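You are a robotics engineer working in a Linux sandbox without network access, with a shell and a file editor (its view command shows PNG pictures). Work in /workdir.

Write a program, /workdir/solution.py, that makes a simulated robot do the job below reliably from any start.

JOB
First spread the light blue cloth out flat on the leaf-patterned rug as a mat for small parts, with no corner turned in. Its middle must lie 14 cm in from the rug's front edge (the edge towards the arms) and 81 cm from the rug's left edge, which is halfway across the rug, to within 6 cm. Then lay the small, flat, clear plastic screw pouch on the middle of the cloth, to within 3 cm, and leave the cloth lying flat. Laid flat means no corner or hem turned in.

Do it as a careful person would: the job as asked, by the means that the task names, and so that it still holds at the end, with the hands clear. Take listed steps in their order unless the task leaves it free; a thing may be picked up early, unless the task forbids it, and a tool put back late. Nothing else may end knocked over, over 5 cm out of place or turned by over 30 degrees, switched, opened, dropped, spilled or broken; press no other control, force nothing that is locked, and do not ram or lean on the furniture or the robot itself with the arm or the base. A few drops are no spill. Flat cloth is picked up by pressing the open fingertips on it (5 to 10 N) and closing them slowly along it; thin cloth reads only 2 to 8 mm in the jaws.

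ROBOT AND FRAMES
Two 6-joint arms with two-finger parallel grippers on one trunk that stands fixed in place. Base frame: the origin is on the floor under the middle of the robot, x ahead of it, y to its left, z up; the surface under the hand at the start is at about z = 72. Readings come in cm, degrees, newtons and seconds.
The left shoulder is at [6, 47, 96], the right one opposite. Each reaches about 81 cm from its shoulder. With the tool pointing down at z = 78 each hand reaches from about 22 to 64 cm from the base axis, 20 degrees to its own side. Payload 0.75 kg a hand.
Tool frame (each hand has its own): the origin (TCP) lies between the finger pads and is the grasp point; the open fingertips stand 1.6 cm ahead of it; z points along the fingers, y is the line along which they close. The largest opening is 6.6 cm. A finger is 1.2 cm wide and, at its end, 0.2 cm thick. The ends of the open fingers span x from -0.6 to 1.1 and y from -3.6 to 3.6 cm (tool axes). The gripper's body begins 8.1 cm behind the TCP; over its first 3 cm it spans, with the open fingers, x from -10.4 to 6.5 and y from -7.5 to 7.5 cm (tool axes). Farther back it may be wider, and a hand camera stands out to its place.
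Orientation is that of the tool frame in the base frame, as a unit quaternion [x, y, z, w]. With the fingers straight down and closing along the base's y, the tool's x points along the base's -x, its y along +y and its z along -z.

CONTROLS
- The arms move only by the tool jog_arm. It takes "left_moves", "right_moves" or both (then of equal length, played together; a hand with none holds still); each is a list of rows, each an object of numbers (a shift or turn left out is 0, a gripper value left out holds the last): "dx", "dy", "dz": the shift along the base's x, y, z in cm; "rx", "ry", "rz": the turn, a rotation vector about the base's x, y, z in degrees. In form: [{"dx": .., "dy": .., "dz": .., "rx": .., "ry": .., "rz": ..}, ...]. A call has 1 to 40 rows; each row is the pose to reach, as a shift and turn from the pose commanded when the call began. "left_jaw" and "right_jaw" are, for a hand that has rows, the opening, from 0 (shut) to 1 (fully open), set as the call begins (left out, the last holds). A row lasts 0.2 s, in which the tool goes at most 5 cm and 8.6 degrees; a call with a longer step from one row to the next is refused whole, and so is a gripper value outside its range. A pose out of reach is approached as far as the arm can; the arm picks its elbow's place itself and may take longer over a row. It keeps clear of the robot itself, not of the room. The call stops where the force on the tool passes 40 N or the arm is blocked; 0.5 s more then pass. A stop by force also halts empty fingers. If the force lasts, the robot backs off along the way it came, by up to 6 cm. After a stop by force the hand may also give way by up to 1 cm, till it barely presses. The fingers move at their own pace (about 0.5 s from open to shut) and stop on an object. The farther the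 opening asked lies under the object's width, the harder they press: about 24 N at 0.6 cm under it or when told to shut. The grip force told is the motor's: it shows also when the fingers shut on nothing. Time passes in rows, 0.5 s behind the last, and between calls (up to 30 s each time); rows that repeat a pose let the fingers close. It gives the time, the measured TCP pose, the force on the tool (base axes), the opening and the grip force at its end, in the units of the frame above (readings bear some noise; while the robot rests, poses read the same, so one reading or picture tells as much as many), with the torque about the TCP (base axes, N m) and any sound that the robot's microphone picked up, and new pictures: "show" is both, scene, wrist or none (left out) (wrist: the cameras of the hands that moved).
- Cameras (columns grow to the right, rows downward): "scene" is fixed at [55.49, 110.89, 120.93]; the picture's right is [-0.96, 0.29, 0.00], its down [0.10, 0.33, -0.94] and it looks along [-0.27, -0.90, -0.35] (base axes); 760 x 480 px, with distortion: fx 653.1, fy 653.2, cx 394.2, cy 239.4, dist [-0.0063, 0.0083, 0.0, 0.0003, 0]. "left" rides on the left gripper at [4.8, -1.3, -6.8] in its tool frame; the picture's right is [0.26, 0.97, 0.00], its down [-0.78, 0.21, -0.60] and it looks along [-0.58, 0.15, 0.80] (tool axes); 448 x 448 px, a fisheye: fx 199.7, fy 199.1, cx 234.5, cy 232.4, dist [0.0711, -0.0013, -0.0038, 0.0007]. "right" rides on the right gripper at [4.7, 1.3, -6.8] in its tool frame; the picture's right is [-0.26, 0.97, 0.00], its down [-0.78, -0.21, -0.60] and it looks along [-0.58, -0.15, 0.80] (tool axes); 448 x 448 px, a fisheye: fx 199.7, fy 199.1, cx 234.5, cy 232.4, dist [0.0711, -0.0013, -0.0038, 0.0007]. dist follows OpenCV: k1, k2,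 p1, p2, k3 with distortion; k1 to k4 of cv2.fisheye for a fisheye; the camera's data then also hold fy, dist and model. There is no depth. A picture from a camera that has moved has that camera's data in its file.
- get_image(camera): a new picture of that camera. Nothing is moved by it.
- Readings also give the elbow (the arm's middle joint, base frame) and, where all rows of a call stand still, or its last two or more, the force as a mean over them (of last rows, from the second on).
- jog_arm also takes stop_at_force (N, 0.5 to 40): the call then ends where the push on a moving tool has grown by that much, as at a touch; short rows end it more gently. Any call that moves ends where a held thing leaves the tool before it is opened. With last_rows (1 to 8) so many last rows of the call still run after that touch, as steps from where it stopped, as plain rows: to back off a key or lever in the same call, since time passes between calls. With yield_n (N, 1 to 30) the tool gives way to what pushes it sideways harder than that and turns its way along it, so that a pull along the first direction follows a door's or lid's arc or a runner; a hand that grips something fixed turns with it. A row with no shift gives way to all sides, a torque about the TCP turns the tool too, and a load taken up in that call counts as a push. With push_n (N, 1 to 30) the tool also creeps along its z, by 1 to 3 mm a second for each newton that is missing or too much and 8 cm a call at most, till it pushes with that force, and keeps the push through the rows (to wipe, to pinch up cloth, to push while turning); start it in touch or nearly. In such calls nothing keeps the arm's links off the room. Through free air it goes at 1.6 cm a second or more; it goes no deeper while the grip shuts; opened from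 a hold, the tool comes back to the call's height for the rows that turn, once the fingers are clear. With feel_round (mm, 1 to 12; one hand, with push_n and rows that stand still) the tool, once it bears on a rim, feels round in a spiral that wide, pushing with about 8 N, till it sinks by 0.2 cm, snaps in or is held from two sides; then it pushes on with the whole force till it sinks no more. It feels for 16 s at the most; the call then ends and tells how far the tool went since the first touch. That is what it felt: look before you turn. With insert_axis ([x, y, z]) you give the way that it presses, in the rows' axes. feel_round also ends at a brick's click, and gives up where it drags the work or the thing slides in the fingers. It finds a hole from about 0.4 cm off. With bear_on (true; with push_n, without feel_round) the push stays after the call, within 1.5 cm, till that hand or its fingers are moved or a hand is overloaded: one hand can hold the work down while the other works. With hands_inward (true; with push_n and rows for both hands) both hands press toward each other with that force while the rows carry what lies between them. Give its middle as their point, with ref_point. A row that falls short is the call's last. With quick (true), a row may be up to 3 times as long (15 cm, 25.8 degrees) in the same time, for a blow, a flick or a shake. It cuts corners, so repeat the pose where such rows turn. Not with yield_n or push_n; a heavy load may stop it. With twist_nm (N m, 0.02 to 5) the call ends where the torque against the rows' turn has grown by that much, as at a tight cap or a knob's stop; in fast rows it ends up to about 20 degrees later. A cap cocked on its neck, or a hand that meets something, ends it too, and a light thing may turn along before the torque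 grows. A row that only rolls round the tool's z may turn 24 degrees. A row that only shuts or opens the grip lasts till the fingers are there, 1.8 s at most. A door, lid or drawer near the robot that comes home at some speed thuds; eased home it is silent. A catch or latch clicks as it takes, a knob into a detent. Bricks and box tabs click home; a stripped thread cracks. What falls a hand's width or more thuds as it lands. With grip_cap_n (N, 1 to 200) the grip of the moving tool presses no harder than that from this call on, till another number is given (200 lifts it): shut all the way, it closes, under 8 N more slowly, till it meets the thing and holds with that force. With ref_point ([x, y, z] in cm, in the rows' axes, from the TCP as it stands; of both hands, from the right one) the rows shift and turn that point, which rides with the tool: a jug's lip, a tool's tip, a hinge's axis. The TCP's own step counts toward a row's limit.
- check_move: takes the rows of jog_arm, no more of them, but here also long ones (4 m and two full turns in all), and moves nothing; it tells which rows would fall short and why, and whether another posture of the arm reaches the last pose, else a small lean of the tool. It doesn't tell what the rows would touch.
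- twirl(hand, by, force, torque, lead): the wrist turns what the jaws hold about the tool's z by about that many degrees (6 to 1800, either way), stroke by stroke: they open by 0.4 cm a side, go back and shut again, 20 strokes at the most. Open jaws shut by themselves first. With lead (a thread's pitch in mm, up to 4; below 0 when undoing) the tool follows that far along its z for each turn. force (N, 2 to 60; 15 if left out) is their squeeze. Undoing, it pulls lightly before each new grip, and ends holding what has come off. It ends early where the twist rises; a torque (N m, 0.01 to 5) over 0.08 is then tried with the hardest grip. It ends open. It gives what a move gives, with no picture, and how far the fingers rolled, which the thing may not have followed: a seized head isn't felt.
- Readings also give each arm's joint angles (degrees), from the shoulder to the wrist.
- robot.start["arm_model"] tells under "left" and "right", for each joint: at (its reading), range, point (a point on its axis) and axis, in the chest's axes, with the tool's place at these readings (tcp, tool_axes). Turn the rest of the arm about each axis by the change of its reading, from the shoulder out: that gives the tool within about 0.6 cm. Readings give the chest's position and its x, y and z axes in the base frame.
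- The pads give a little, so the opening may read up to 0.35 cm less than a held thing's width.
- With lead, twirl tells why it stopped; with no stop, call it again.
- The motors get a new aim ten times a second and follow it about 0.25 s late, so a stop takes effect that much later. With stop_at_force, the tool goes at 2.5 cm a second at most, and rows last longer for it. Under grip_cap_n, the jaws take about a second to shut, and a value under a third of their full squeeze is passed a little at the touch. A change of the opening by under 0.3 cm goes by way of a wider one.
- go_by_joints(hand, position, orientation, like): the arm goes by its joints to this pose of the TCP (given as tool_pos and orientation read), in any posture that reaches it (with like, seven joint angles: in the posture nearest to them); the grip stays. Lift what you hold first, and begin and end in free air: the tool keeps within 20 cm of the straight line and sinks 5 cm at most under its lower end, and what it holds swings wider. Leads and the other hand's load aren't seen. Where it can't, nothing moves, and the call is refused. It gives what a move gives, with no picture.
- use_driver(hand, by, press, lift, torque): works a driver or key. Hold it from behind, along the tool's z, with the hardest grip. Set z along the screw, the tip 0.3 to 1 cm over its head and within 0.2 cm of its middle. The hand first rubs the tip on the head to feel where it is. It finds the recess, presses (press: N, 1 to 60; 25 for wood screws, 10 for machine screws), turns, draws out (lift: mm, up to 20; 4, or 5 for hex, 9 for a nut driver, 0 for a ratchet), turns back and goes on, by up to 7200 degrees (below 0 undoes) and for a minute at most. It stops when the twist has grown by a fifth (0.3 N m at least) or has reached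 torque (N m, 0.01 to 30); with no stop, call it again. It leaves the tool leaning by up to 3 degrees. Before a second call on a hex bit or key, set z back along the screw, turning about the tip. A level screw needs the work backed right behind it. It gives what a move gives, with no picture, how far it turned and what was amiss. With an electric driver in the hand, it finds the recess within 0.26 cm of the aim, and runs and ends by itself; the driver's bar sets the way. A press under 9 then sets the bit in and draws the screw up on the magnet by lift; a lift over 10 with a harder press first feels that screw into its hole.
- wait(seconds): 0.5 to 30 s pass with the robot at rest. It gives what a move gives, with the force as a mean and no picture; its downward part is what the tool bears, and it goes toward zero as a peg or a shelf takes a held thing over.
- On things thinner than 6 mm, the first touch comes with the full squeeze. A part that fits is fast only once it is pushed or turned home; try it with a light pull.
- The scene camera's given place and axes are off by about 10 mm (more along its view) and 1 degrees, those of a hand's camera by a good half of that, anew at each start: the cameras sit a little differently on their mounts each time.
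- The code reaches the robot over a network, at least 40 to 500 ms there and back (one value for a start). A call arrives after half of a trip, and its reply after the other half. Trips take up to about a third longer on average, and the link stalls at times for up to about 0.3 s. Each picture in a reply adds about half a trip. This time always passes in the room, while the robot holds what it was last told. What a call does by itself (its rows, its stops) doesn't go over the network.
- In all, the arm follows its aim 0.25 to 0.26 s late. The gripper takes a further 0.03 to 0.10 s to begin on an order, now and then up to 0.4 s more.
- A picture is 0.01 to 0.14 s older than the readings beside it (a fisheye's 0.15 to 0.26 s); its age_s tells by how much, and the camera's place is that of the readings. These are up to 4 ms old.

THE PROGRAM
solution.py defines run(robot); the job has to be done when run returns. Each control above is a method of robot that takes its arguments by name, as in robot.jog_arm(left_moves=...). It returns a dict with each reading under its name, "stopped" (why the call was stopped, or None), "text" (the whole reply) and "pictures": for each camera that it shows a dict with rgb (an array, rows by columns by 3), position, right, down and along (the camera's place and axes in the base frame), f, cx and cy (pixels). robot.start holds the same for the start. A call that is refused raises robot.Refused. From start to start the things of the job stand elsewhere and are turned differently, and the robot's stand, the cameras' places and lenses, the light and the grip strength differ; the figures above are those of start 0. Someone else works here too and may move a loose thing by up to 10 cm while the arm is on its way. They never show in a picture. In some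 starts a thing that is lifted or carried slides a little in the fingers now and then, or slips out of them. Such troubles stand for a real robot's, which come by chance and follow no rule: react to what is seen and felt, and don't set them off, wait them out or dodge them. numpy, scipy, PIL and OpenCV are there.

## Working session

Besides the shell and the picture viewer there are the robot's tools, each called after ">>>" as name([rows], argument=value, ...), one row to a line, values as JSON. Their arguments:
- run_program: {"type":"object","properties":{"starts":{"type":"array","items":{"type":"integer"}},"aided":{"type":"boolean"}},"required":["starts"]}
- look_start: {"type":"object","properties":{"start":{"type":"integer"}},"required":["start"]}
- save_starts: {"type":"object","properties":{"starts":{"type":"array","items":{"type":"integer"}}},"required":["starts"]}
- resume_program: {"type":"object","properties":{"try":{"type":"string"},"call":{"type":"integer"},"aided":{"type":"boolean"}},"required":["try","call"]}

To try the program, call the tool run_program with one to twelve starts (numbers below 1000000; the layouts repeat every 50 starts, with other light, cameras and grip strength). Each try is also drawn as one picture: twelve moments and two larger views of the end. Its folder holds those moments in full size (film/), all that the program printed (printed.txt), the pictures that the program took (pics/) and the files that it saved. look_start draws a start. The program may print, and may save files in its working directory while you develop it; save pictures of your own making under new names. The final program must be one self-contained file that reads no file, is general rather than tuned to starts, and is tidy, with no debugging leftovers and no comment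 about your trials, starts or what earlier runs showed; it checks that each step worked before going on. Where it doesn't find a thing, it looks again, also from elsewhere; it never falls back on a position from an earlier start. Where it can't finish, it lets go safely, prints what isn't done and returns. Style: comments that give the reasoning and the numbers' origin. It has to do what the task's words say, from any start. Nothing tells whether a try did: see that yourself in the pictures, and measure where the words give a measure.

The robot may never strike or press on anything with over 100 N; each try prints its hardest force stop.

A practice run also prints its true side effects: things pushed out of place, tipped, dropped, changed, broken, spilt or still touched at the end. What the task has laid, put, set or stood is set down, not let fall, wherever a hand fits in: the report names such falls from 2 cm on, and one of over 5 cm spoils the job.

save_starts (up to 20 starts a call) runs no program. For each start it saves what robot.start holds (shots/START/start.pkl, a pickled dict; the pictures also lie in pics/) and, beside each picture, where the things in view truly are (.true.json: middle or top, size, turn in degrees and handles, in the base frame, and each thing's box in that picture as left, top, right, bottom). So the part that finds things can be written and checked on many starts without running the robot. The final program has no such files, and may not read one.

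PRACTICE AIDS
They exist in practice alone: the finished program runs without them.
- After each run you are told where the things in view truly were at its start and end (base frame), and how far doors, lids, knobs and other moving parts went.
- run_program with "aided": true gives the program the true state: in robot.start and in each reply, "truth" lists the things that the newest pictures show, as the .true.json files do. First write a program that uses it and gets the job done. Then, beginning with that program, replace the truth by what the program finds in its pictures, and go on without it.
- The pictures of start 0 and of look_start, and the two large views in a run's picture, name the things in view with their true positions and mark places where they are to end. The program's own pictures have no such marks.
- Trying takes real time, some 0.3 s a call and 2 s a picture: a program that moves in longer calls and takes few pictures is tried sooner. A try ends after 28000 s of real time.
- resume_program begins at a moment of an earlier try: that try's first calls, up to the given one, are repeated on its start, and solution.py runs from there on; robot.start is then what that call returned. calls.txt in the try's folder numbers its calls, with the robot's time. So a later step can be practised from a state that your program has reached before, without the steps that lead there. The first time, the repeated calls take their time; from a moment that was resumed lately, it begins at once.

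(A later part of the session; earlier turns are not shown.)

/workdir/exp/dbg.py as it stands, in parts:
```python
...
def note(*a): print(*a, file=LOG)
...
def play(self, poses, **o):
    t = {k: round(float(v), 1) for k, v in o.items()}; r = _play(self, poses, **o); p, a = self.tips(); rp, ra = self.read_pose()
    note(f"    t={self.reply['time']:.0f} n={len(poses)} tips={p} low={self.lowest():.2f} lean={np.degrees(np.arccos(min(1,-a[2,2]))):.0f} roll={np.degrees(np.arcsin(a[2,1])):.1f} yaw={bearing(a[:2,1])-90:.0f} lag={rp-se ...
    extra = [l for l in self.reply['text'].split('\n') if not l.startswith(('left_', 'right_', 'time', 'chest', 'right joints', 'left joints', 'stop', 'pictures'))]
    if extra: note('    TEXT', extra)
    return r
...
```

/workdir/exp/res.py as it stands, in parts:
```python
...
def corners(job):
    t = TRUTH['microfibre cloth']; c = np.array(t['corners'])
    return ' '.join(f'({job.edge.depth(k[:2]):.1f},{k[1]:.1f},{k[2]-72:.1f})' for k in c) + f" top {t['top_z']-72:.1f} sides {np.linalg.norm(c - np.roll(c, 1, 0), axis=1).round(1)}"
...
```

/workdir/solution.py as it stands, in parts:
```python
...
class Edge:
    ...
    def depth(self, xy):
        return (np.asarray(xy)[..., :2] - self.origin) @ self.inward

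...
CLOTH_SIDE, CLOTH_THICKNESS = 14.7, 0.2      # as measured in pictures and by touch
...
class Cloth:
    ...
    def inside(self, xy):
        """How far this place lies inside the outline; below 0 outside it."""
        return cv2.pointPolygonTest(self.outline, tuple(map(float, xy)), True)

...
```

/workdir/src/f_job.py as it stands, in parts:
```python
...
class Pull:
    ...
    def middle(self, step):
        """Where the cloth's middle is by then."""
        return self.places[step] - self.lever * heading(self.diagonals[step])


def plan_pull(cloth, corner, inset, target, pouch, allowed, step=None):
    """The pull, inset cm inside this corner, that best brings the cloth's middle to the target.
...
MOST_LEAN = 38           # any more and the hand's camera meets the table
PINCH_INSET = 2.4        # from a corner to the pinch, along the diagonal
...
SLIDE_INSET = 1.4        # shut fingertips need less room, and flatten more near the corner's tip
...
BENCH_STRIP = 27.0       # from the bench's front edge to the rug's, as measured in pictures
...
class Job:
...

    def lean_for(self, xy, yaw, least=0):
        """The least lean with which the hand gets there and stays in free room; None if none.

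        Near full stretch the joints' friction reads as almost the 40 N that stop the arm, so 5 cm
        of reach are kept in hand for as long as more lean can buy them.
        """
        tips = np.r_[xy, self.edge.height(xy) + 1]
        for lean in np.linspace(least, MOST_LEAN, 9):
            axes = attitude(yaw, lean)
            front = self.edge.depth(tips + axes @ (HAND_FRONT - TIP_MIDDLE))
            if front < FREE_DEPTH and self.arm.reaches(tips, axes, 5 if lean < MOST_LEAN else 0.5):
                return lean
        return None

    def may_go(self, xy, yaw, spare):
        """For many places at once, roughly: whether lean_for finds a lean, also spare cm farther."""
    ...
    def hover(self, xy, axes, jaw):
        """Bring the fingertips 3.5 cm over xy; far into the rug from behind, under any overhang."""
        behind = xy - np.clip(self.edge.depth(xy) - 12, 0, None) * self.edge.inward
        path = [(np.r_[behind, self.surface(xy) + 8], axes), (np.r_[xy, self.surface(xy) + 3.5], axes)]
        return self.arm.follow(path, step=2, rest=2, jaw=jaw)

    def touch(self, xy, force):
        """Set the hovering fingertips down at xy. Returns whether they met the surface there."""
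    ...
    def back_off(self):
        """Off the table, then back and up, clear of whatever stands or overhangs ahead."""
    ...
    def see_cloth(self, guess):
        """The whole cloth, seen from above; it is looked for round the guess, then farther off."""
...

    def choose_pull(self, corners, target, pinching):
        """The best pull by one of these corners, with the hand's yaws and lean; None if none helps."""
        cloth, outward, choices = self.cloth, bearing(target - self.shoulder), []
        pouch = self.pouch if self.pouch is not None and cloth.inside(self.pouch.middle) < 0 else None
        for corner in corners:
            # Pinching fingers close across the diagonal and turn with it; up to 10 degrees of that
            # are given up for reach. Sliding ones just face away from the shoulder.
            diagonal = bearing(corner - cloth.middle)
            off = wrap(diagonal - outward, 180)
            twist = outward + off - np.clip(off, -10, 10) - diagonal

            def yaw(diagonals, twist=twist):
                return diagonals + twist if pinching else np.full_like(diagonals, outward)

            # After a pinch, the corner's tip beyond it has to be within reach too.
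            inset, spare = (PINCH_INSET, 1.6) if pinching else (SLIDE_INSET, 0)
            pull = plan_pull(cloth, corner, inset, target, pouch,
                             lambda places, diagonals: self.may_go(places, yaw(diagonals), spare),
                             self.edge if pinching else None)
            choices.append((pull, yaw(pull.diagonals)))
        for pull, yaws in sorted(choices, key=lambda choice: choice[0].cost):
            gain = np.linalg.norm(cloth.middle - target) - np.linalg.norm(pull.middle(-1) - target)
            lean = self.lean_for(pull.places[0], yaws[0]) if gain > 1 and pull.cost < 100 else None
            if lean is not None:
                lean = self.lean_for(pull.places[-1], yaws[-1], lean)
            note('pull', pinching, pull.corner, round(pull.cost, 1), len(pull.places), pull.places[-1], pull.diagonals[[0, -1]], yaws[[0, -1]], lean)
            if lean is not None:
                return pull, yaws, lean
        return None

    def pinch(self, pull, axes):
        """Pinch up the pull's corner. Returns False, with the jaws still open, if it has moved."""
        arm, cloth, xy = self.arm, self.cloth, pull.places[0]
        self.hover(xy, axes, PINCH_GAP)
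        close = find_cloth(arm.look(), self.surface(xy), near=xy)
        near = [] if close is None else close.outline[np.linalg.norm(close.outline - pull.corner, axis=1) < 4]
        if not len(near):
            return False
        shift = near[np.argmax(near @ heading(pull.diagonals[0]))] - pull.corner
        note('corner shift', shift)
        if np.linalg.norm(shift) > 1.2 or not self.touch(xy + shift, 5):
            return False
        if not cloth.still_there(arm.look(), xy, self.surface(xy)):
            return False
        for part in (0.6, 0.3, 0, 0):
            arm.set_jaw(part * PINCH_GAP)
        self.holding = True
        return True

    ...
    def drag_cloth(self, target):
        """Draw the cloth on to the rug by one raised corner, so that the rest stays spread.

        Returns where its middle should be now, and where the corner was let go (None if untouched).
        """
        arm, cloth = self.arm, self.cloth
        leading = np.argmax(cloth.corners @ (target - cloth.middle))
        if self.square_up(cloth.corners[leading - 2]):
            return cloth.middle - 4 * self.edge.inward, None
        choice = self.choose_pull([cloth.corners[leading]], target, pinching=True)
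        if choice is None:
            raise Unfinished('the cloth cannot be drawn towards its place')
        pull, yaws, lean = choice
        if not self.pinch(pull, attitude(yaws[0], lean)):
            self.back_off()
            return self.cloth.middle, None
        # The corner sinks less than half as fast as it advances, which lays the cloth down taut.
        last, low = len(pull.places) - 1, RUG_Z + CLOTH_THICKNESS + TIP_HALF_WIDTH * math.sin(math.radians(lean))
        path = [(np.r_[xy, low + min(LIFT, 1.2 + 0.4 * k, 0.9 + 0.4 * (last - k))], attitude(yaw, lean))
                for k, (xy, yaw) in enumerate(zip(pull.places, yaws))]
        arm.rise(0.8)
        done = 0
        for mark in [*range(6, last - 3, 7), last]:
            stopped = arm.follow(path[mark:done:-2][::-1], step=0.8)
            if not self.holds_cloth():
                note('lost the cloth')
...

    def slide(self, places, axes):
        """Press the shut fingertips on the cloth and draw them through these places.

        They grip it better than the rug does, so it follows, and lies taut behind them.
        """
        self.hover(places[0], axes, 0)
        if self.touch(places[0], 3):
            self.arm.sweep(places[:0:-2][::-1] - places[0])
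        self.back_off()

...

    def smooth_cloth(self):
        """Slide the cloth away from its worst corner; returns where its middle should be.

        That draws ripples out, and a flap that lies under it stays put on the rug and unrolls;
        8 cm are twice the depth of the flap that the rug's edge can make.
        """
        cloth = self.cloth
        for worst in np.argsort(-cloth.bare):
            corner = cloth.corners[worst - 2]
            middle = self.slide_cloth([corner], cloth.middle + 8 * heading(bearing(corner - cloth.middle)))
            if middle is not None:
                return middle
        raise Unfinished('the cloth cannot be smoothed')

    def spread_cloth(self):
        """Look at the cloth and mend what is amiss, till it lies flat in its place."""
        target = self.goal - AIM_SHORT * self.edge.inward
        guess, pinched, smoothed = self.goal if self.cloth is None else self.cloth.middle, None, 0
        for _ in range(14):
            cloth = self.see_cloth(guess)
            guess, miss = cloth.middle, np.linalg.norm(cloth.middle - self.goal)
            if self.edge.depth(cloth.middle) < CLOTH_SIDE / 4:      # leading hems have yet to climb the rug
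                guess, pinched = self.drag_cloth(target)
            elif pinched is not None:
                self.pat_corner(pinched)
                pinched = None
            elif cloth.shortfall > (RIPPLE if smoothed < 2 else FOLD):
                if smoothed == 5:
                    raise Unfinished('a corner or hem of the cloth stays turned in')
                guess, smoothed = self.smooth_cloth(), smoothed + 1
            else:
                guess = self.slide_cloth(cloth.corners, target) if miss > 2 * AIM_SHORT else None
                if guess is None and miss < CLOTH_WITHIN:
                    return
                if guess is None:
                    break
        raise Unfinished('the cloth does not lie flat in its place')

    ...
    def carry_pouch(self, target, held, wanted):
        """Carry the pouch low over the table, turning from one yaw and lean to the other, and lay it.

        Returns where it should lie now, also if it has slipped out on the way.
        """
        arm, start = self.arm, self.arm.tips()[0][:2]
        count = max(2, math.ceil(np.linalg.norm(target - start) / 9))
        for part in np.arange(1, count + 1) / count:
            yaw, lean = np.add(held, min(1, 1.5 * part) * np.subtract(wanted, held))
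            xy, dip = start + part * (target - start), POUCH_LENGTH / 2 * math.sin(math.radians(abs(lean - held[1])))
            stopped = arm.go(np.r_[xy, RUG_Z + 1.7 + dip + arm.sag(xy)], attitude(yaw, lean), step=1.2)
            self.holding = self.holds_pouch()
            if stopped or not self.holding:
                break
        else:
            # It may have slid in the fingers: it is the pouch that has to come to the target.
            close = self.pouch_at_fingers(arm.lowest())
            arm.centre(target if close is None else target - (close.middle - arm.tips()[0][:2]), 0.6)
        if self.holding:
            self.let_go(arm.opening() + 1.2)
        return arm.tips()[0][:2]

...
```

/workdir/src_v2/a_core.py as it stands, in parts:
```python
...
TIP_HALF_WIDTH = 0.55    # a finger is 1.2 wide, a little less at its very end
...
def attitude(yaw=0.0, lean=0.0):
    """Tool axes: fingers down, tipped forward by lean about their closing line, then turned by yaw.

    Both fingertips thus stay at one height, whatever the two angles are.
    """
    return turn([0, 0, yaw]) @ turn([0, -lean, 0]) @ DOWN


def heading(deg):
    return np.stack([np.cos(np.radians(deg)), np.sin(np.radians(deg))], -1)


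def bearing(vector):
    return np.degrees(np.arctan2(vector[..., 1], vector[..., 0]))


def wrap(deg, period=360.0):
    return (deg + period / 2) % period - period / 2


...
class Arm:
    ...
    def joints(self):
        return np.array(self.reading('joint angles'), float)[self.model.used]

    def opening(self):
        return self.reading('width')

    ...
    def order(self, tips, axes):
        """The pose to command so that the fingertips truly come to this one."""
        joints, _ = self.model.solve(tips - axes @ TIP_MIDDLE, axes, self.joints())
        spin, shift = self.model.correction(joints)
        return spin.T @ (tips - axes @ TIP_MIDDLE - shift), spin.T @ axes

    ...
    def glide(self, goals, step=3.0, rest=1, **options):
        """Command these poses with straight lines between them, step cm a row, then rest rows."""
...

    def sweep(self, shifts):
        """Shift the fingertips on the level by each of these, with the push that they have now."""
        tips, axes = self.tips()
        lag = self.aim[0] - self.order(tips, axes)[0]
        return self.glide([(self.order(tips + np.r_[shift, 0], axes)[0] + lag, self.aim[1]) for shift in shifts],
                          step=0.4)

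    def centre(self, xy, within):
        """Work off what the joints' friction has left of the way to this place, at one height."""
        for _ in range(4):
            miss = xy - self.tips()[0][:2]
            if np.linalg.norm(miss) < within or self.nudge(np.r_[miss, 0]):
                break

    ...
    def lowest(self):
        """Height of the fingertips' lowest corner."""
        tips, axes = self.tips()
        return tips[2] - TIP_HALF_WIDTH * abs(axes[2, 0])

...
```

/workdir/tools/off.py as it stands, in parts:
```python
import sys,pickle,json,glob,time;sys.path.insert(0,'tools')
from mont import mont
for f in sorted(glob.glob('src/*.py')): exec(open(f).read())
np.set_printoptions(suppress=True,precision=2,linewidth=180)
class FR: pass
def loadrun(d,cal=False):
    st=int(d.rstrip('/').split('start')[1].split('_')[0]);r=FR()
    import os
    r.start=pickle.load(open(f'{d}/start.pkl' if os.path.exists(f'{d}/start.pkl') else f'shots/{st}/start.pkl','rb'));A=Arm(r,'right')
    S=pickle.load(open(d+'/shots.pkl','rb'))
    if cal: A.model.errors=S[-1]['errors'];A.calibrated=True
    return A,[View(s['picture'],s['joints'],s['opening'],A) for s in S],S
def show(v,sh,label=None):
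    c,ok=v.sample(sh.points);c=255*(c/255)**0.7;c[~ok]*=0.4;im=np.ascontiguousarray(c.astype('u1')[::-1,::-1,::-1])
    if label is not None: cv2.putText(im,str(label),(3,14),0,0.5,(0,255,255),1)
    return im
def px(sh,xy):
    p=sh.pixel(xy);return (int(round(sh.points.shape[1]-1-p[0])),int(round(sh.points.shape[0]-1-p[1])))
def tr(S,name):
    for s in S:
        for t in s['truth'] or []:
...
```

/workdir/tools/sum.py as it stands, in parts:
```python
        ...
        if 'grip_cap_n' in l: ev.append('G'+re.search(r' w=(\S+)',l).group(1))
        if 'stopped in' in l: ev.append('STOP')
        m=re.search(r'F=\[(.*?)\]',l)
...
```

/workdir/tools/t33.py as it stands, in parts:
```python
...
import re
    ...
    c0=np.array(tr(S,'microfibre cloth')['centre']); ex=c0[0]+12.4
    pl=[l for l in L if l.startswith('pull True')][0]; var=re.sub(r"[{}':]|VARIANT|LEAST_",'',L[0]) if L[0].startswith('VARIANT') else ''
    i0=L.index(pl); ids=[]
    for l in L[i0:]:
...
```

```bash
cd /workdir && python3 - <<'EOF'
p='src/a_core.py'; s=open(p).read()
old=s[s.index("    def sweep(self"):s.index("    def centre(self")]
new='''    def sweep(self, path):
        """Take the fingertips through these level shifts and attitudes, with the push they have now."""
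        tips, axes = self.tips()
        lag = self.aim[0] - self.order(tips, axes)[0]
        poses = [self.order(np.r_[tips[:2] + shift, self.lowest() + dip(axes)], axes) for shift, axes in path]
        return self.glide([(place + lag, axes) for place, axes in poses], step=0.4)

'''
s=s.replace(old,new)
s=s.replace("        return tips[2] - TIP_HALF_WIDTH * abs(axes[2, 0])","        return tips[2] - dip(axes)")
s=s.replace('''def heading(deg):''','''def dip(axes):
    """How far the corner of a leaning fingertip lies under its middle."""
    return TIP_HALF_WIDTH * abs(axes[2, 0])


def heading(deg):''')
open(p,'w').write(s)
p='src/f_job.py'; s=open(p).read()
old=s[s.index("    def choose_pull(self"):s.index("    def pinch(self")]
new='''    def choose_pull(self, corners, target, pinching):
        """The best pull by one of these corners, with the hand's yaws and end leans; None if none helps."""
        cloth, outward, choices = self.cloth, bearing(target - self.shoulder), []
        pouch = self.pouch if self.pouch is not None and cloth.inside(self.pouch.middle) < 0 else None
        for corner in corners:
            # Pinching fingers close across the diagonal and turn with it; up to 10 degrees of that
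            # are given up for reach. Sliding ones just face away from the shoulder.
            diagonal = bearing(corner - cloth.middle)
            off = wrap(diagonal - outward, 180)
            twist = outward + off - np.clip(off, -10, 10) - diagonal

            def yaw(diagonals, twist=twist):
                return diagonals + twist if pinching else np.full_like(diagonals, outward)

            # After a pinch, the corner's tip beyond it has to be within reach too.
            inset, spare = (PINCH_INSET, 1.6) if pinching else (SLIDE_INSET, 0)
            pull = plan_pull(cloth, corner, inset, target, pouch,
                             lambda places, diagonals: self.may_go(places, yaw(diagonals), spare),
                             self.edge if pinching else None)
            choices.append((pull, yaw(pull.diagonals)))
        for pull, yaws in sorted(choices, key=lambda choice: choice[0].cost):
            gain = np.linalg.norm(cloth.middle - target) - np.linalg.norm(pull.middle(-1) - target)
            if gain > 1 and pull.cost < 100:
                leans = [self.lean_for(xy, yaw) for xy, yaw in zip(pull.places[::-3], yaws[::-3])][::-1]
                note('pull', pinching, pull.corner, round(pull.cost, 1), len(pull.places), pull.places[-1], pull.diagonals[[0, -1]], yaws[[0, -1]], leans)
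                if None not in leans:
                    return pull, yaws, leans
        return None

'''
new=new.replace("with the hand's yaws and end leans; None if none helps","with the hand's yaws and leans; None if none helps")
s=s.replace(old,new)
s=s.replace("""        leading = np.argmax(cloth.corners @ (target - cloth.middle))
        if self.square_up(cloth.corners[leading - 2]):
            return cloth.middle - 4 * self.edge.inward, None
        choice = self.choose_pull([cloth.corners[leading]], target, pinching=True)
""","""        choice = self.choose_pull([max(cloth.corners, key=(target - cloth.middle).dot)], target, pinching=True)
""")
s=s.replace("""        pull, yaws, lean = choice
        if not self.pinch(""","""        # One lean for the whole way, as a change would bend the pinched corner.
        pull, yaws, lean = *choice[:2], max(choice[2])
        if not self.pinch(""")
s=s.replace("RUG_Z + CLOTH_THICKNESS + TIP_HALF_WIDTH * math.sin(math.radians(lean))","RUG_Z + CLOTH_THICKNESS + dip(attitude(0, lean))")
old=s[s.index("    def slide(self"):s.index("    def smooth_cloth(self")]
new='''    def slide(self, places, yaw, leans, force):
        """Press the shut fingertips on the cloth and draw them through these places.

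        They grip it better than the rug does, so it follows, and lies taut behind them. The lean
        goes from the first of leans to the last: one too large for a near place would straighten
        the wrist, and the arm could not follow sideways.
        """
        leans = np.linspace(leans[0], leans[-1], len(places))
        self.hover(places[0], attitude(yaw, leans[0]), 0)
        if self.touch(places[0], force):
            self.arm.sweep([(xy - places[0], attitude(yaw, lean)) for xy, lean in zip(places, leans)][:0:-2][::-1])
        self.back_off()

    def square_up(self, target):
        """Slide the cloth's rear corner straight back, as far as the bench allows.

        That turns the opposite corner towards the rug, and leaves it room to turn the rest of the
        way. Returns whether there was need and room for it.
        """
        cloth, edge = self.cloth, self.edge
        corner = min(cloth.corners, key=(target - cloth.middle).dot)
        diagonal = bearing(corner - cloth.middle)
        start = corner - SLIDE_INSET * heading(diagonal)
        length = min(edge.depth(start) + BENCH_STRIP - SLIDE_INSET - 0.5, 7)
        if length < 3 or not 15 < abs(wrap(diagonal - bearing(-edge.inward))) < 55:
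            return False
        note('square', start, length, diagonal)
        # Leaning back keeps the gripper's body off the robot's own stand.
        self.slide(start - np.outer(np.linspace(0, length, 7), edge.inward), 0, [-15], 4)
        return True

    def slide_cloth(self, corners, target):
        """Slide the cloth towards the target. Returns where its middle should be, None if no way."""
        choice = self.choose_pull(corners, target, pinching=False)
        if choice is None:
            return None
        # On a long way the joints' friction takes up to 5 N off the push.
        pull, yaws, leans = choice
        self.slide(pull.places, yaws[0], leans, 8)
        return pull.middle(-1)

    def pat_corner(self, near):
        """Stroke down the low tent that a pinch leaves in its corner."""
        cloth = self.cloth
        corner = cloth.corners[np.argmin(np.linalg.norm(cloth.corners - near, axis=1))]
        places = corner - np.outer([SLIDE_INSET, SLIDE_INSET - 0.7], heading(bearing(corner - cloth.middle)))
        yaw = bearing(corner - self.shoulder)
        lean = self.lean_for(places[0], yaw)
        note('pat', places[0], lean)
        if lean is not None:
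            self.slide(places, yaw, [lean], 3)

'''
s=s.replace(old,new)
s=s.replace("""        for _ in range(14):
            cloth = self.see_cloth(guess)""","""        for looks in range(14):
            cloth = self.see_cloth(guess)""")
s=s.replace("""                guess, pinched = self.drag_cloth(target)
""","""                if looks > 1 or not self.square_up(target):
                    guess, pinched = self.drag_cloth(target)
""")
s=s.replace("xy, dip = start + part * (target - start), POUCH","xy, tilt = start + part * (target - start), POUCH").replace("RUG_Z + 1.7 + dip + arm.sag","RUG_Z + 1.7 + tilt + arm.sag")
s=s.replace("def lean_for(self, xy, yaw, least=0):","def lean_for(self, xy, yaw):").replace("np.linspace(least, MOST_LEAN, 9)","np.linspace(0, MOST_LEAN, 9)")
open(p,'w').write(s)
p='exp/dbg.py'; s=open(p).read()
s=s.replace("w={self.opening()} {t or ''}","w={self.opening()} j={self.joints()[3]:.0f}/{self.joints()[4]:.0f} {t or ''}")
open(p,'w').write(s)
EOF
sed -i "s/pl=\[l for l in L if l.startswith('pull True')\]\[0\]; var/pl=([l for l in L if l.startswith('pull True')]+[None])[0]\n    if pl is None: continue\n    var/" tools/t33.py
sed -i "s/        if 'stopped in' in l: ev.append('STOP')/        if 'stopped in' in l: ev.append('SLIP' if 'left the tool' in l else 'STOP')\n        if 'out of reach' in l: ev.append('SHORT')/" tools/sum.py
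cat src/*.py exp/dbg.py exp/v.py > solution.py; python3 -c "import solution"
```

```text
(no output)
```

>>> run_program(starts=[1,24,3,13,32,0,26,12], aided=true)

```text
start 1: the program ran to its end; ended at 280 s after 154 calls; force stops 0; side effects: none; picture: runs/021_start1/film.png
truly, at the start (base frame, cm): microfibre cloth middle [42.2, -18.2, 72.1]; rug front top [66.0, -17.0, 72.4], turned -90.0 degrees; screw bag middle [29.5, -55.0, 72.2], turned 67.0 degrees; computer mouse middle [70.4, -60.9, 74.1], turned -94.0 degrees
truly, at the end (base frame, cm): microfibre cloth middle [68.2, -28.1, 72.5]; rug front top [66.0, -17.0, 72.4], turned -90.0 degrees; screw bag middle [54.2, -41.6, 72.5], turned -176.0 degrees; blue brush middle [32.0, 41.3, 72.3], turned -82.0 degrees; plastic spudger middle [36.0, 41.0, 72.2], turned -94.0 degrees; computer mouse middle [70.4, -60.9, 74.1], turned -94.0 degrees; alcohol pad middle [44.0, 40.0, 73.4], turned -90.0 degrees
truly, parts that move: laptop lid turns from 0 (shut) to 130 (open) degrees: -0 at the start, -0 to -0 on the way, -0 at the end; near controller right stick turns from -22 (shut) to 22 (open) degrees: -0 at the start, -0 to -0 on the way, -0 at the end; fan rotor turns from 0 (shut) to 360 (open) degrees: -0 at the start, -0 to -0 on the way, -0 at the end
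Not done: the pouch may not lie on the middle of a flat cloth (the cloth's middle is out of reach).

start 24: the program ran to its end; ended at 205 s after 133 calls; force stops 0; side effects: none; picture: runs/021_start24/film.png
truly, at the start (base frame, cm): microfibre cloth middle [32.2, -28.2, 72.1]; rug front top [56.0, -27.0, 72.4], turned -90.0 degrees; screw bag middle [26.6, -50.7, 72.2], turned -86.0 degrees; alcohol pad middle [34.0, 30.0, 73.4], turned -90.0 degrees; blue brush middle [22.0, 31.3, 72.3], turned -82.0 degrees; plastic spudger middle [26.0, 31.0, 72.2], turned -94.0 degrees; dropper cap middle [64.3, 8.8, 78.9], turned 0.0 degrees; oil bottle middle [64.3, 8.8, 75.5], turned 0.0 degrees
truly, at the end (base frame, cm): microfibre cloth middle [57.2, -40.2, 72.5]; rug front top [56.0, -27.0, 72.4], turned -90.0 degrees; screw bag middle [56.7, -40.1, 72.8], turned 6.0 degrees; alcohol pad middle [34.0, 30.0, 73.4], turned -90.0 degrees; plastic spudger middle [26.0, 31.0, 72.2], turned -94.0 degrees; blue brush middle [22.0, 31.3, 72.3], turned -82.0 degrees; computer mouse middle [60.4, -70.9, 74.1], turned -94.0 degrees; star pillow middle [51.3, 54.5, 75.5]
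truly, parts that move: laptop lid turns from 0 (shut) to 130 (open) degrees: -0 at the start, -0 to -0 on the way, -0 at the end; fan rotor turns from 0 (shut) to 360 (open) degrees: -0 at the start, -0 to -0 on the way, -0 at the end; near controller right stick turns from -22 (shut) to 22 (open) degrees: -0 at the start, -0 to -0 on the way, -0 at the end; near controller left stick turns from -22 (shut) to 22 (open) degrees: -0 at the start, -0 to -0 on the way, -0 at the end
Done: the cloth lies flat on the rug, with the pouch on its middle.

start 3: the program ran to its end; ended at 225 s after 131 calls; force stops 0; side effects: none; picture: runs/021_start3/film.png
truly, at the start (base frame, cm): microfibre cloth middle [32.1, -28.2, 72.1]; rug front top [56.0, -27.0, 72.4], turned -90.0 degrees; screw bag middle [37.9, -67.2, 72.2], turned 112.0 degrees; alcohol pad middle [34.0, 30.0, 73.4], turned -90.0 degrees; blue brush middle [22.0, 31.3, 72.3], turned -82.0 degrees; plastic spudger middle [26.0, 31.0, 72.2], turned -94.0 degrees; dropper cap middle [64.3, 8.8, 78.9], turned 0.0 degrees; computer mouse middle [60.4, -70.9, 74.1], turned -94.0 degrees; oil bottle middle [64.3, 8.8, 75.5], turned 0.0 degrees; memory module middle [79.4, -43.6, 91.6], turned -88.0 degrees; board power button middle [80.2, -49.3, 91.6], slid to -0.0 (shut 0.0, open 0.1)
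truly, at the end (base frame, cm): microfibre cloth middle [57.7, -39.0, 72.5]; rug front top [56.0, -27.0, 72.4], turned -90.0 degrees; screw bag middle [57.4, -39.3, 72.8], turned -172.0 degrees; alcohol pad middle [34.0, 30.0, 73.4], turned -90.0 degrees; plastic spudger middle [26.0, 31.0, 72.2], turned -94.0 degrees; blue brush middle [22.0, 31.3, 72.3], turned -82.0 degrees; computer mouse middle [60.4, -70.9, 74.1], turned -94.0 degrees; star pillow middle [51.3, 54.5, 75.5]
truly, parts that move: board power button slides from 0 (shut) to 1 (open) mm: -0 at the start, -0 to -0 on the way, -0 at the end; laptop lid turns from 0 (shut) to 130 (open) degrees: -0 at the start, -0 to -0 on the way, -0 at the end; fan rotor turns from 0 (shut) to 360 (open) degrees: -0 at the start, -0 to -0 on the way, -0 at the end; near controller right stick turns from -22 (shut) to 22 (open) degrees: -0 at the start, -0 to -0 on the way, -0 at the end; near controller left stick turns from -22 (shut) to 22 (open) degrees: -0 at the start, -0 to -0 on the way, -0 at the end
Done: the cloth lies flat on the rug, with the pouch on its middle.

start 13: the program ran to its end; ended at 305 s after 148 calls; force stops 0; side effects: none; picture: runs/021_start13/film.png
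truly, at the start (base frame, cm): microfibre cloth middle [42.2, -18.2, 72.1]; rug front top [66.0, -17.0, 72.4], turned -90.0 degrees; screw bag middle [51.0, -58.4, 72.2], turned -171.0 degrees; alcohol pad middle [44.0, 40.0, 73.4], turned -90.0 degrees; blue brush middle [32.0, 41.3, 72.3], turned -82.0 degrees; plastic spudger middle [36.0, 41.0, 72.2], turned -94.0 degrees
truly, at the end (base frame, cm): microfibre cloth middle [67.4, -29.3, 72.5]; rug front top [66.0, -17.0, 72.4], turned -90.0 degrees; screw bag middle [66.9, -29.2, 72.8], turned -162.0 degrees; blue brush middle [32.0, 41.3, 72.3], turned -82.0 degrees; plastic spudger middle [36.0, 41.0, 72.2], turned -94.0 degrees; alcohol pad middle [44.0, 40.0, 73.4], turned -90.0 degrees; computer mouse middle [70.4, -60.9, 74.1], turned -94.0 degrees
truly, parts that move: laptop lid turns from 0 (shut) to 130 (open) degrees: -0 at the start, -0 to -0 on the way, -0 at the end; near controller right stick turns from -22 (shut) to 22 (open) degrees: -0 at the start, -0 to -0 on the way, -0 at the end; near controller left stick turns from -22 (shut) to 22 (open) degrees: -0 at the start, -0 to -0 on the way, -0 at the end; fan rotor turns from 0 (shut) to 360 (open) degrees: -0 at the start, -0 to -0 on the way, -0 at the end
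Done: the cloth lies flat on the rug, with the pouch on its middle.

start 32: the program ran to its end; ended at 271 s after 149 calls; force stops 0; side effects: none; picture: runs/021_start32/film.png
truly, at the start (base frame, cm): microfibre cloth middle [42.2, -18.2, 72.1]; rug front top [66.0, -17.0, 72.4], turned -90.0 degrees; screw bag middle [40.5, -49.2, 72.2], turned 73.0 degrees
truly, at the end (base frame, cm): microfibre cloth middle [68.0, -29.1, 72.5]; rug front top [66.0, -17.0, 72.4], turned -90.0 degrees; screw bag middle [68.1, -28.7, 72.8], turned 19.0 degrees; blue brush middle [32.0, 41.3, 72.3], turned -82.0 degrees; plastic spudger middle [36.0, 41.0, 72.2], turned -94.0 degrees; alcohol pad middle [44.0, 40.0, 73.4], turned -90.0 degrees; computer mouse middle [70.4, -60.9, 74.1], turned -94.0 degrees; solid state drive middle [42.0, -90.0, 72.7], turned -92.0 degrees
truly, parts that move: laptop lid turns from 0 (shut) to 130 (open) degrees: -0 at the start, -0 to -0 on the way, -0 at the end; board power button slides from 0 (shut) to 1 (open) mm: -0 at the start, -0 to -0 on the way, -0 at the end; fan rotor turns from 0 (shut) to 360 (open) degrees: -0 at the start, -0 to -0 on the way, -0 at the end; near controller right stick turns from -22 (shut) to 22 (open) degrees: -0 at the start, -0 to -0 on the way, -0 at the end; near controller left stick turns from -22 (shut) to 22 (open) degrees: -0 at the start, -0 to -0 on the way, -0 at the end
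Done: the cloth lies flat on the rug, with the pouch on its middle.

start 0: the program ran to its end; ended at 241 s after 148 calls; force stops 0; side effects: none; picture: runs/021_start0/film.png
truly, at the start (base frame, cm): microfibre cloth middle [42.2, -23.2, 72.1]; rug front top [66.0, -22.0, 72.4], turned -90.0 degrees; screw bag middle [50.8, -50.7, 72.2], turned 98.0 degrees
truly, at the end (base frame, cm): microfibre cloth middle [68.4, -35.2, 72.5]; rug front top [66.0, -22.0, 72.4], turned -90.0 degrees; screw bag middle [67.9, -35.1, 72.8], turned -171.0 degrees; blue brush middle [32.0, 36.3, 72.3], turned -82.0 degrees; plastic spudger middle [36.0, 36.0, 72.2], turned -94.0 degrees; alcohol pad middle [44.0, 35.0, 73.4], turned -90.0 degrees; computer mouse middle [70.4, -65.9, 74.1], turned -94.0 degrees
truly, parts that move: laptop lid turns from 0 (shut) to 130 (open) degrees: -0 at the start, -0 to -0 on the way, -0 at the end; near controller right stick turns from -22 (shut) to 22 (open) degrees: -0 at the start, -0 to -0 on the way, -0 at the end; near controller left stick turns from -22 (shut) to 22 (open) degrees: -0 at the start, -0 to -0 on the way, -0 at the end; fan rotor turns from 0 (shut) to 360 (open) degrees: -0 at the start, -0 to -0 on the way, -0 at the end
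Done: the cloth lies flat on the rug, with the pouch on its middle.

start 26: the program ran to its end; ended at 258 s after 132 calls; force stops 0; side effects: none; picture: runs/021_start26/film.png
truly, at the start (base frame, cm): microfibre cloth middle [32.2, -28.2, 72.1]; rug front top [56.0, -27.0, 72.4], turned -90.0 degrees; screw bag middle [25.7, -49.8, 72.2], turned -20.0 degrees; alcohol pad middle [34.0, 30.0, 73.4], turned -90.0 degrees; blue brush middle [22.0, 31.3, 72.3], turned -82.0 degrees; plastic spudger middle [26.0, 31.0, 72.2], turned -94.0 degrees; dropper cap middle [64.3, 8.8, 78.9], turned 0.0 degrees; oil bottle middle [64.3, 8.8, 75.5], turned 0.0 degrees
truly, at the end (base frame, cm): microfibre cloth middle [57.4, -40.0, 72.5]; rug front top [56.0, -27.0, 72.4], turned -90.0 degrees; screw bag middle [57.1, -40.0, 72.8], turned 7.0 degrees; alcohol pad middle [34.0, 30.0, 73.4], turned -90.0 degrees; plastic spudger middle [26.0, 31.0, 72.2], turned -94.0 degrees; blue brush middle [22.0, 31.3, 72.3], turned -82.0 degrees; computer mouse middle [60.4, -70.9, 74.1], turned -94.0 degrees; star pillow middle [51.3, 54.5, 75.5]
truly, parts that move: laptop lid turns from 0 (shut) to 130 (open) degrees: -0 at the start, -0 to -0 on the way, -0 at the end; board power button slides from 0 (shut) to 1 (open) mm: -0 at the start, -0 to -0 on the way, -0 at the end; fan rotor turns from 0 (shut) to 360 (open) degrees: -0 at the start, -0 to -0 on the way, -0 at the end; near controller right stick turns from -22 (shut) to 22 (open) degrees: -0 at the start, -0 to -0 on the way, -0 at the end; near controller left stick turns from -22 (shut) to 22 (open) degrees: -0 at the start, -0 to -0 on the way, -0 at the end
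Done: the cloth lies flat on the rug, with the pouch on its middle.

start 12: the program ran to its end; ended at 256 s after 137 calls; force stops 0; side effects: none; picture: runs/021_start12/film.png
truly, at the start (base frame, cm): microfibre cloth middle [37.1, -28.2, 72.1]; rug front top [61.0, -27.0, 72.4], turned -90.0 degrees; screw bag middle [40.3, -43.9, 72.2], turned 47.0 degrees; blue brush middle [27.0, 31.3, 72.3], turned -82.0 degrees; alcohol pad middle [39.0, 30.0, 73.4], turned -90.0 degrees; plastic spudger middle [31.0, 31.0, 72.2], turned -94.0 degrees; dropper cap middle [69.3, 8.8, 78.9], turned 0.0 degrees
truly, at the end (base frame, cm): microfibre cloth middle [61.8, -40.3, 72.5]; rug front top [61.0, -27.0, 72.4], turned -90.0 degrees; screw bag middle [61.4, -40.2, 72.8], turned 8.0 degrees; alcohol pad middle [39.0, 30.0, 73.4], turned -90.0 degrees; plastic spudger middle [31.0, 31.0, 72.2], turned -94.0 degrees; blue brush middle [27.0, 31.3, 72.3], turned -82.0 degrees; star pillow middle [56.3, 54.5, 75.5]; computer mouse middle [65.4, -70.9, 74.1], turned -94.0 degrees
truly, parts that move: laptop lid turns from 0 (shut) to 130 (open) degrees: -0 at the start, -0 to -0 on the way, -0 at the end; near controller right stick turns from -22 (shut) to 22 (open) degrees: -0 at the start, -0 to -0 on the way, -0 at the end; near controller left stick turns from -22 (shut) to 22 (open) degrees: -0 at the start, -0 to -0 on the way, -0 at the end; fan rotor turns from 0 (shut) to 360 (open) degrees: -0 at the start, -0 to -0 on the way, -0 at the end
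Done: the cloth lies flat on the rug, with the pouch on its middle.
```

```bash
cd /workdir && python3 tools/sum.py 021; python3 tools/t33.py 021 | sed 's/lean [^|]*//'
```

```text
021_start0 t241 F28 cal 2 21 0.11 | cloth [-0.3  0.1] top 73.0 min 14.5 | bag 0.5 z72.8 | (0.5) Q (0.4) D (0.4) p (0.4) S (0.2) o G4.73 o (0.4) o | Done
021_start1 t280 F32 cal 2 26 0.13 | cloth [-0.5  2.2] top 72.8 min 14.5 | bag 19.4 z72.5 | (0.3) Q (0.3) D (0.2) p (0.3) S (0.2) o o G4.75 SHORT SHORT o SHORT SHORT SHORT | Not done: the pouch may not lie on the middle of a flat cloth (the cloth's middle is out of reach).
021_start12 t256 F22 cal 2 18 0.12 | cloth [-1.8  0. ] top 72.8 min 14.5 | bag 0.4 z72.8 | (0.5) Q (0.5) D (0.3) p (0.3) o o G4.74 o (0.3) o | Done
021_start13 t305 F30 cal 2 23 0.12 | cloth [-1.3  1. ] top 72.9 min 14.6 | bag 0.5 z72.8 | (0.4) Q (0.4) D (0.3) p (0.3) S (0.2) o o G4.73 o (0.3) o | Done
021_start24 t205 F25 cal 2 23 0.13 | cloth [-1.5  0.1] top 73.0 min 14.3 | bag 0.5 z72.8 | (0.4) Q SHORT (0.5) D (0.3) p (0.3) o G4.73 o (0.5) o | Done
021_start26 t258 F18 cal 2 24 0.13 | cloth [-1.3  0.3] top 72.9 min 14.5 | bag 0.3 z72.8 | (0.4) Q SHORT (0.3) D (0.5) p (0.2) o G5.42 o (0.3) o | Done
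021_start3 t225 F24 cal 2 21 0.12 | cloth [-0.9  1.3] top 73.0 min 14.3 | bag 0.4 z72.8 | (0.4) Q SHORT (0.3) D (0.3) p (0.2) o G4.73 o (0.2) o | Done
021_start32 t271 F29 cal 2 18 0.12 | cloth [-0.7  1.2] top 73.1 min 14.4 | bag 0.4 z72.8 | (0.4) Q (0.5) D (0.4) p (0.3) S (0.3) o G4.7 o (0.5) o | Done
021_start0  | z3.2 c1(-10.7 0.1) sl34 | z3.3 c1(-6.4 0.1) sl47 | end [14.3 14.4 14.7 14.8] 73.2 seen 0.4
021_start1  | z2.8 c1(-10.9 0.1) sl34 | z3.5 c1(-6.9 0.1) sl51 | end [14.3 14.5 14.7 14.8] 73.1 seen 0.2
021_start12  | z2.8 c1(-10.5 0.1) sl33 | z3.1 c1(-7.0 0.1) sl51 | end [14.5 14.7 14.8 14.3] 73.1 seen 0.3
021_start13  | z3.0 c1(-10.9 0.1) sl33 | z3.5 c1(-6.9 0.1) sl49 | end [14.4 14.4 14.7 14.7] 73.1 seen 0.3
021_start24  | z3.0 c1(-8.4 0.1) sl29 | z2.9 c1(-5.0 0.1) sl46 | end [14.6 14.6 14.8 14.3] 73.1 seen 0.3
021_start26  | z3.0 c1(-7.5 0.1) sl29 | z2.9 c1(-4.3 0.1) sl46 | end [14.5 14.7 14.8 14.5] 73.1 seen 0.5
021_start3  | z3.5 c1(-7.3 0.1) sl24 | z3.3 c1(-4.5 0.1) sl43 | end [14.5 14.7 14.8 14.2] 73.4 seen 0.3
021_start32  | z2.5 c1(-9.9 0.1) sl28 | z2.8 c1(-6.3 0.1) sl44 | end [14.3 14.6 14.8 14.8] 73.1 seen 0.4
```

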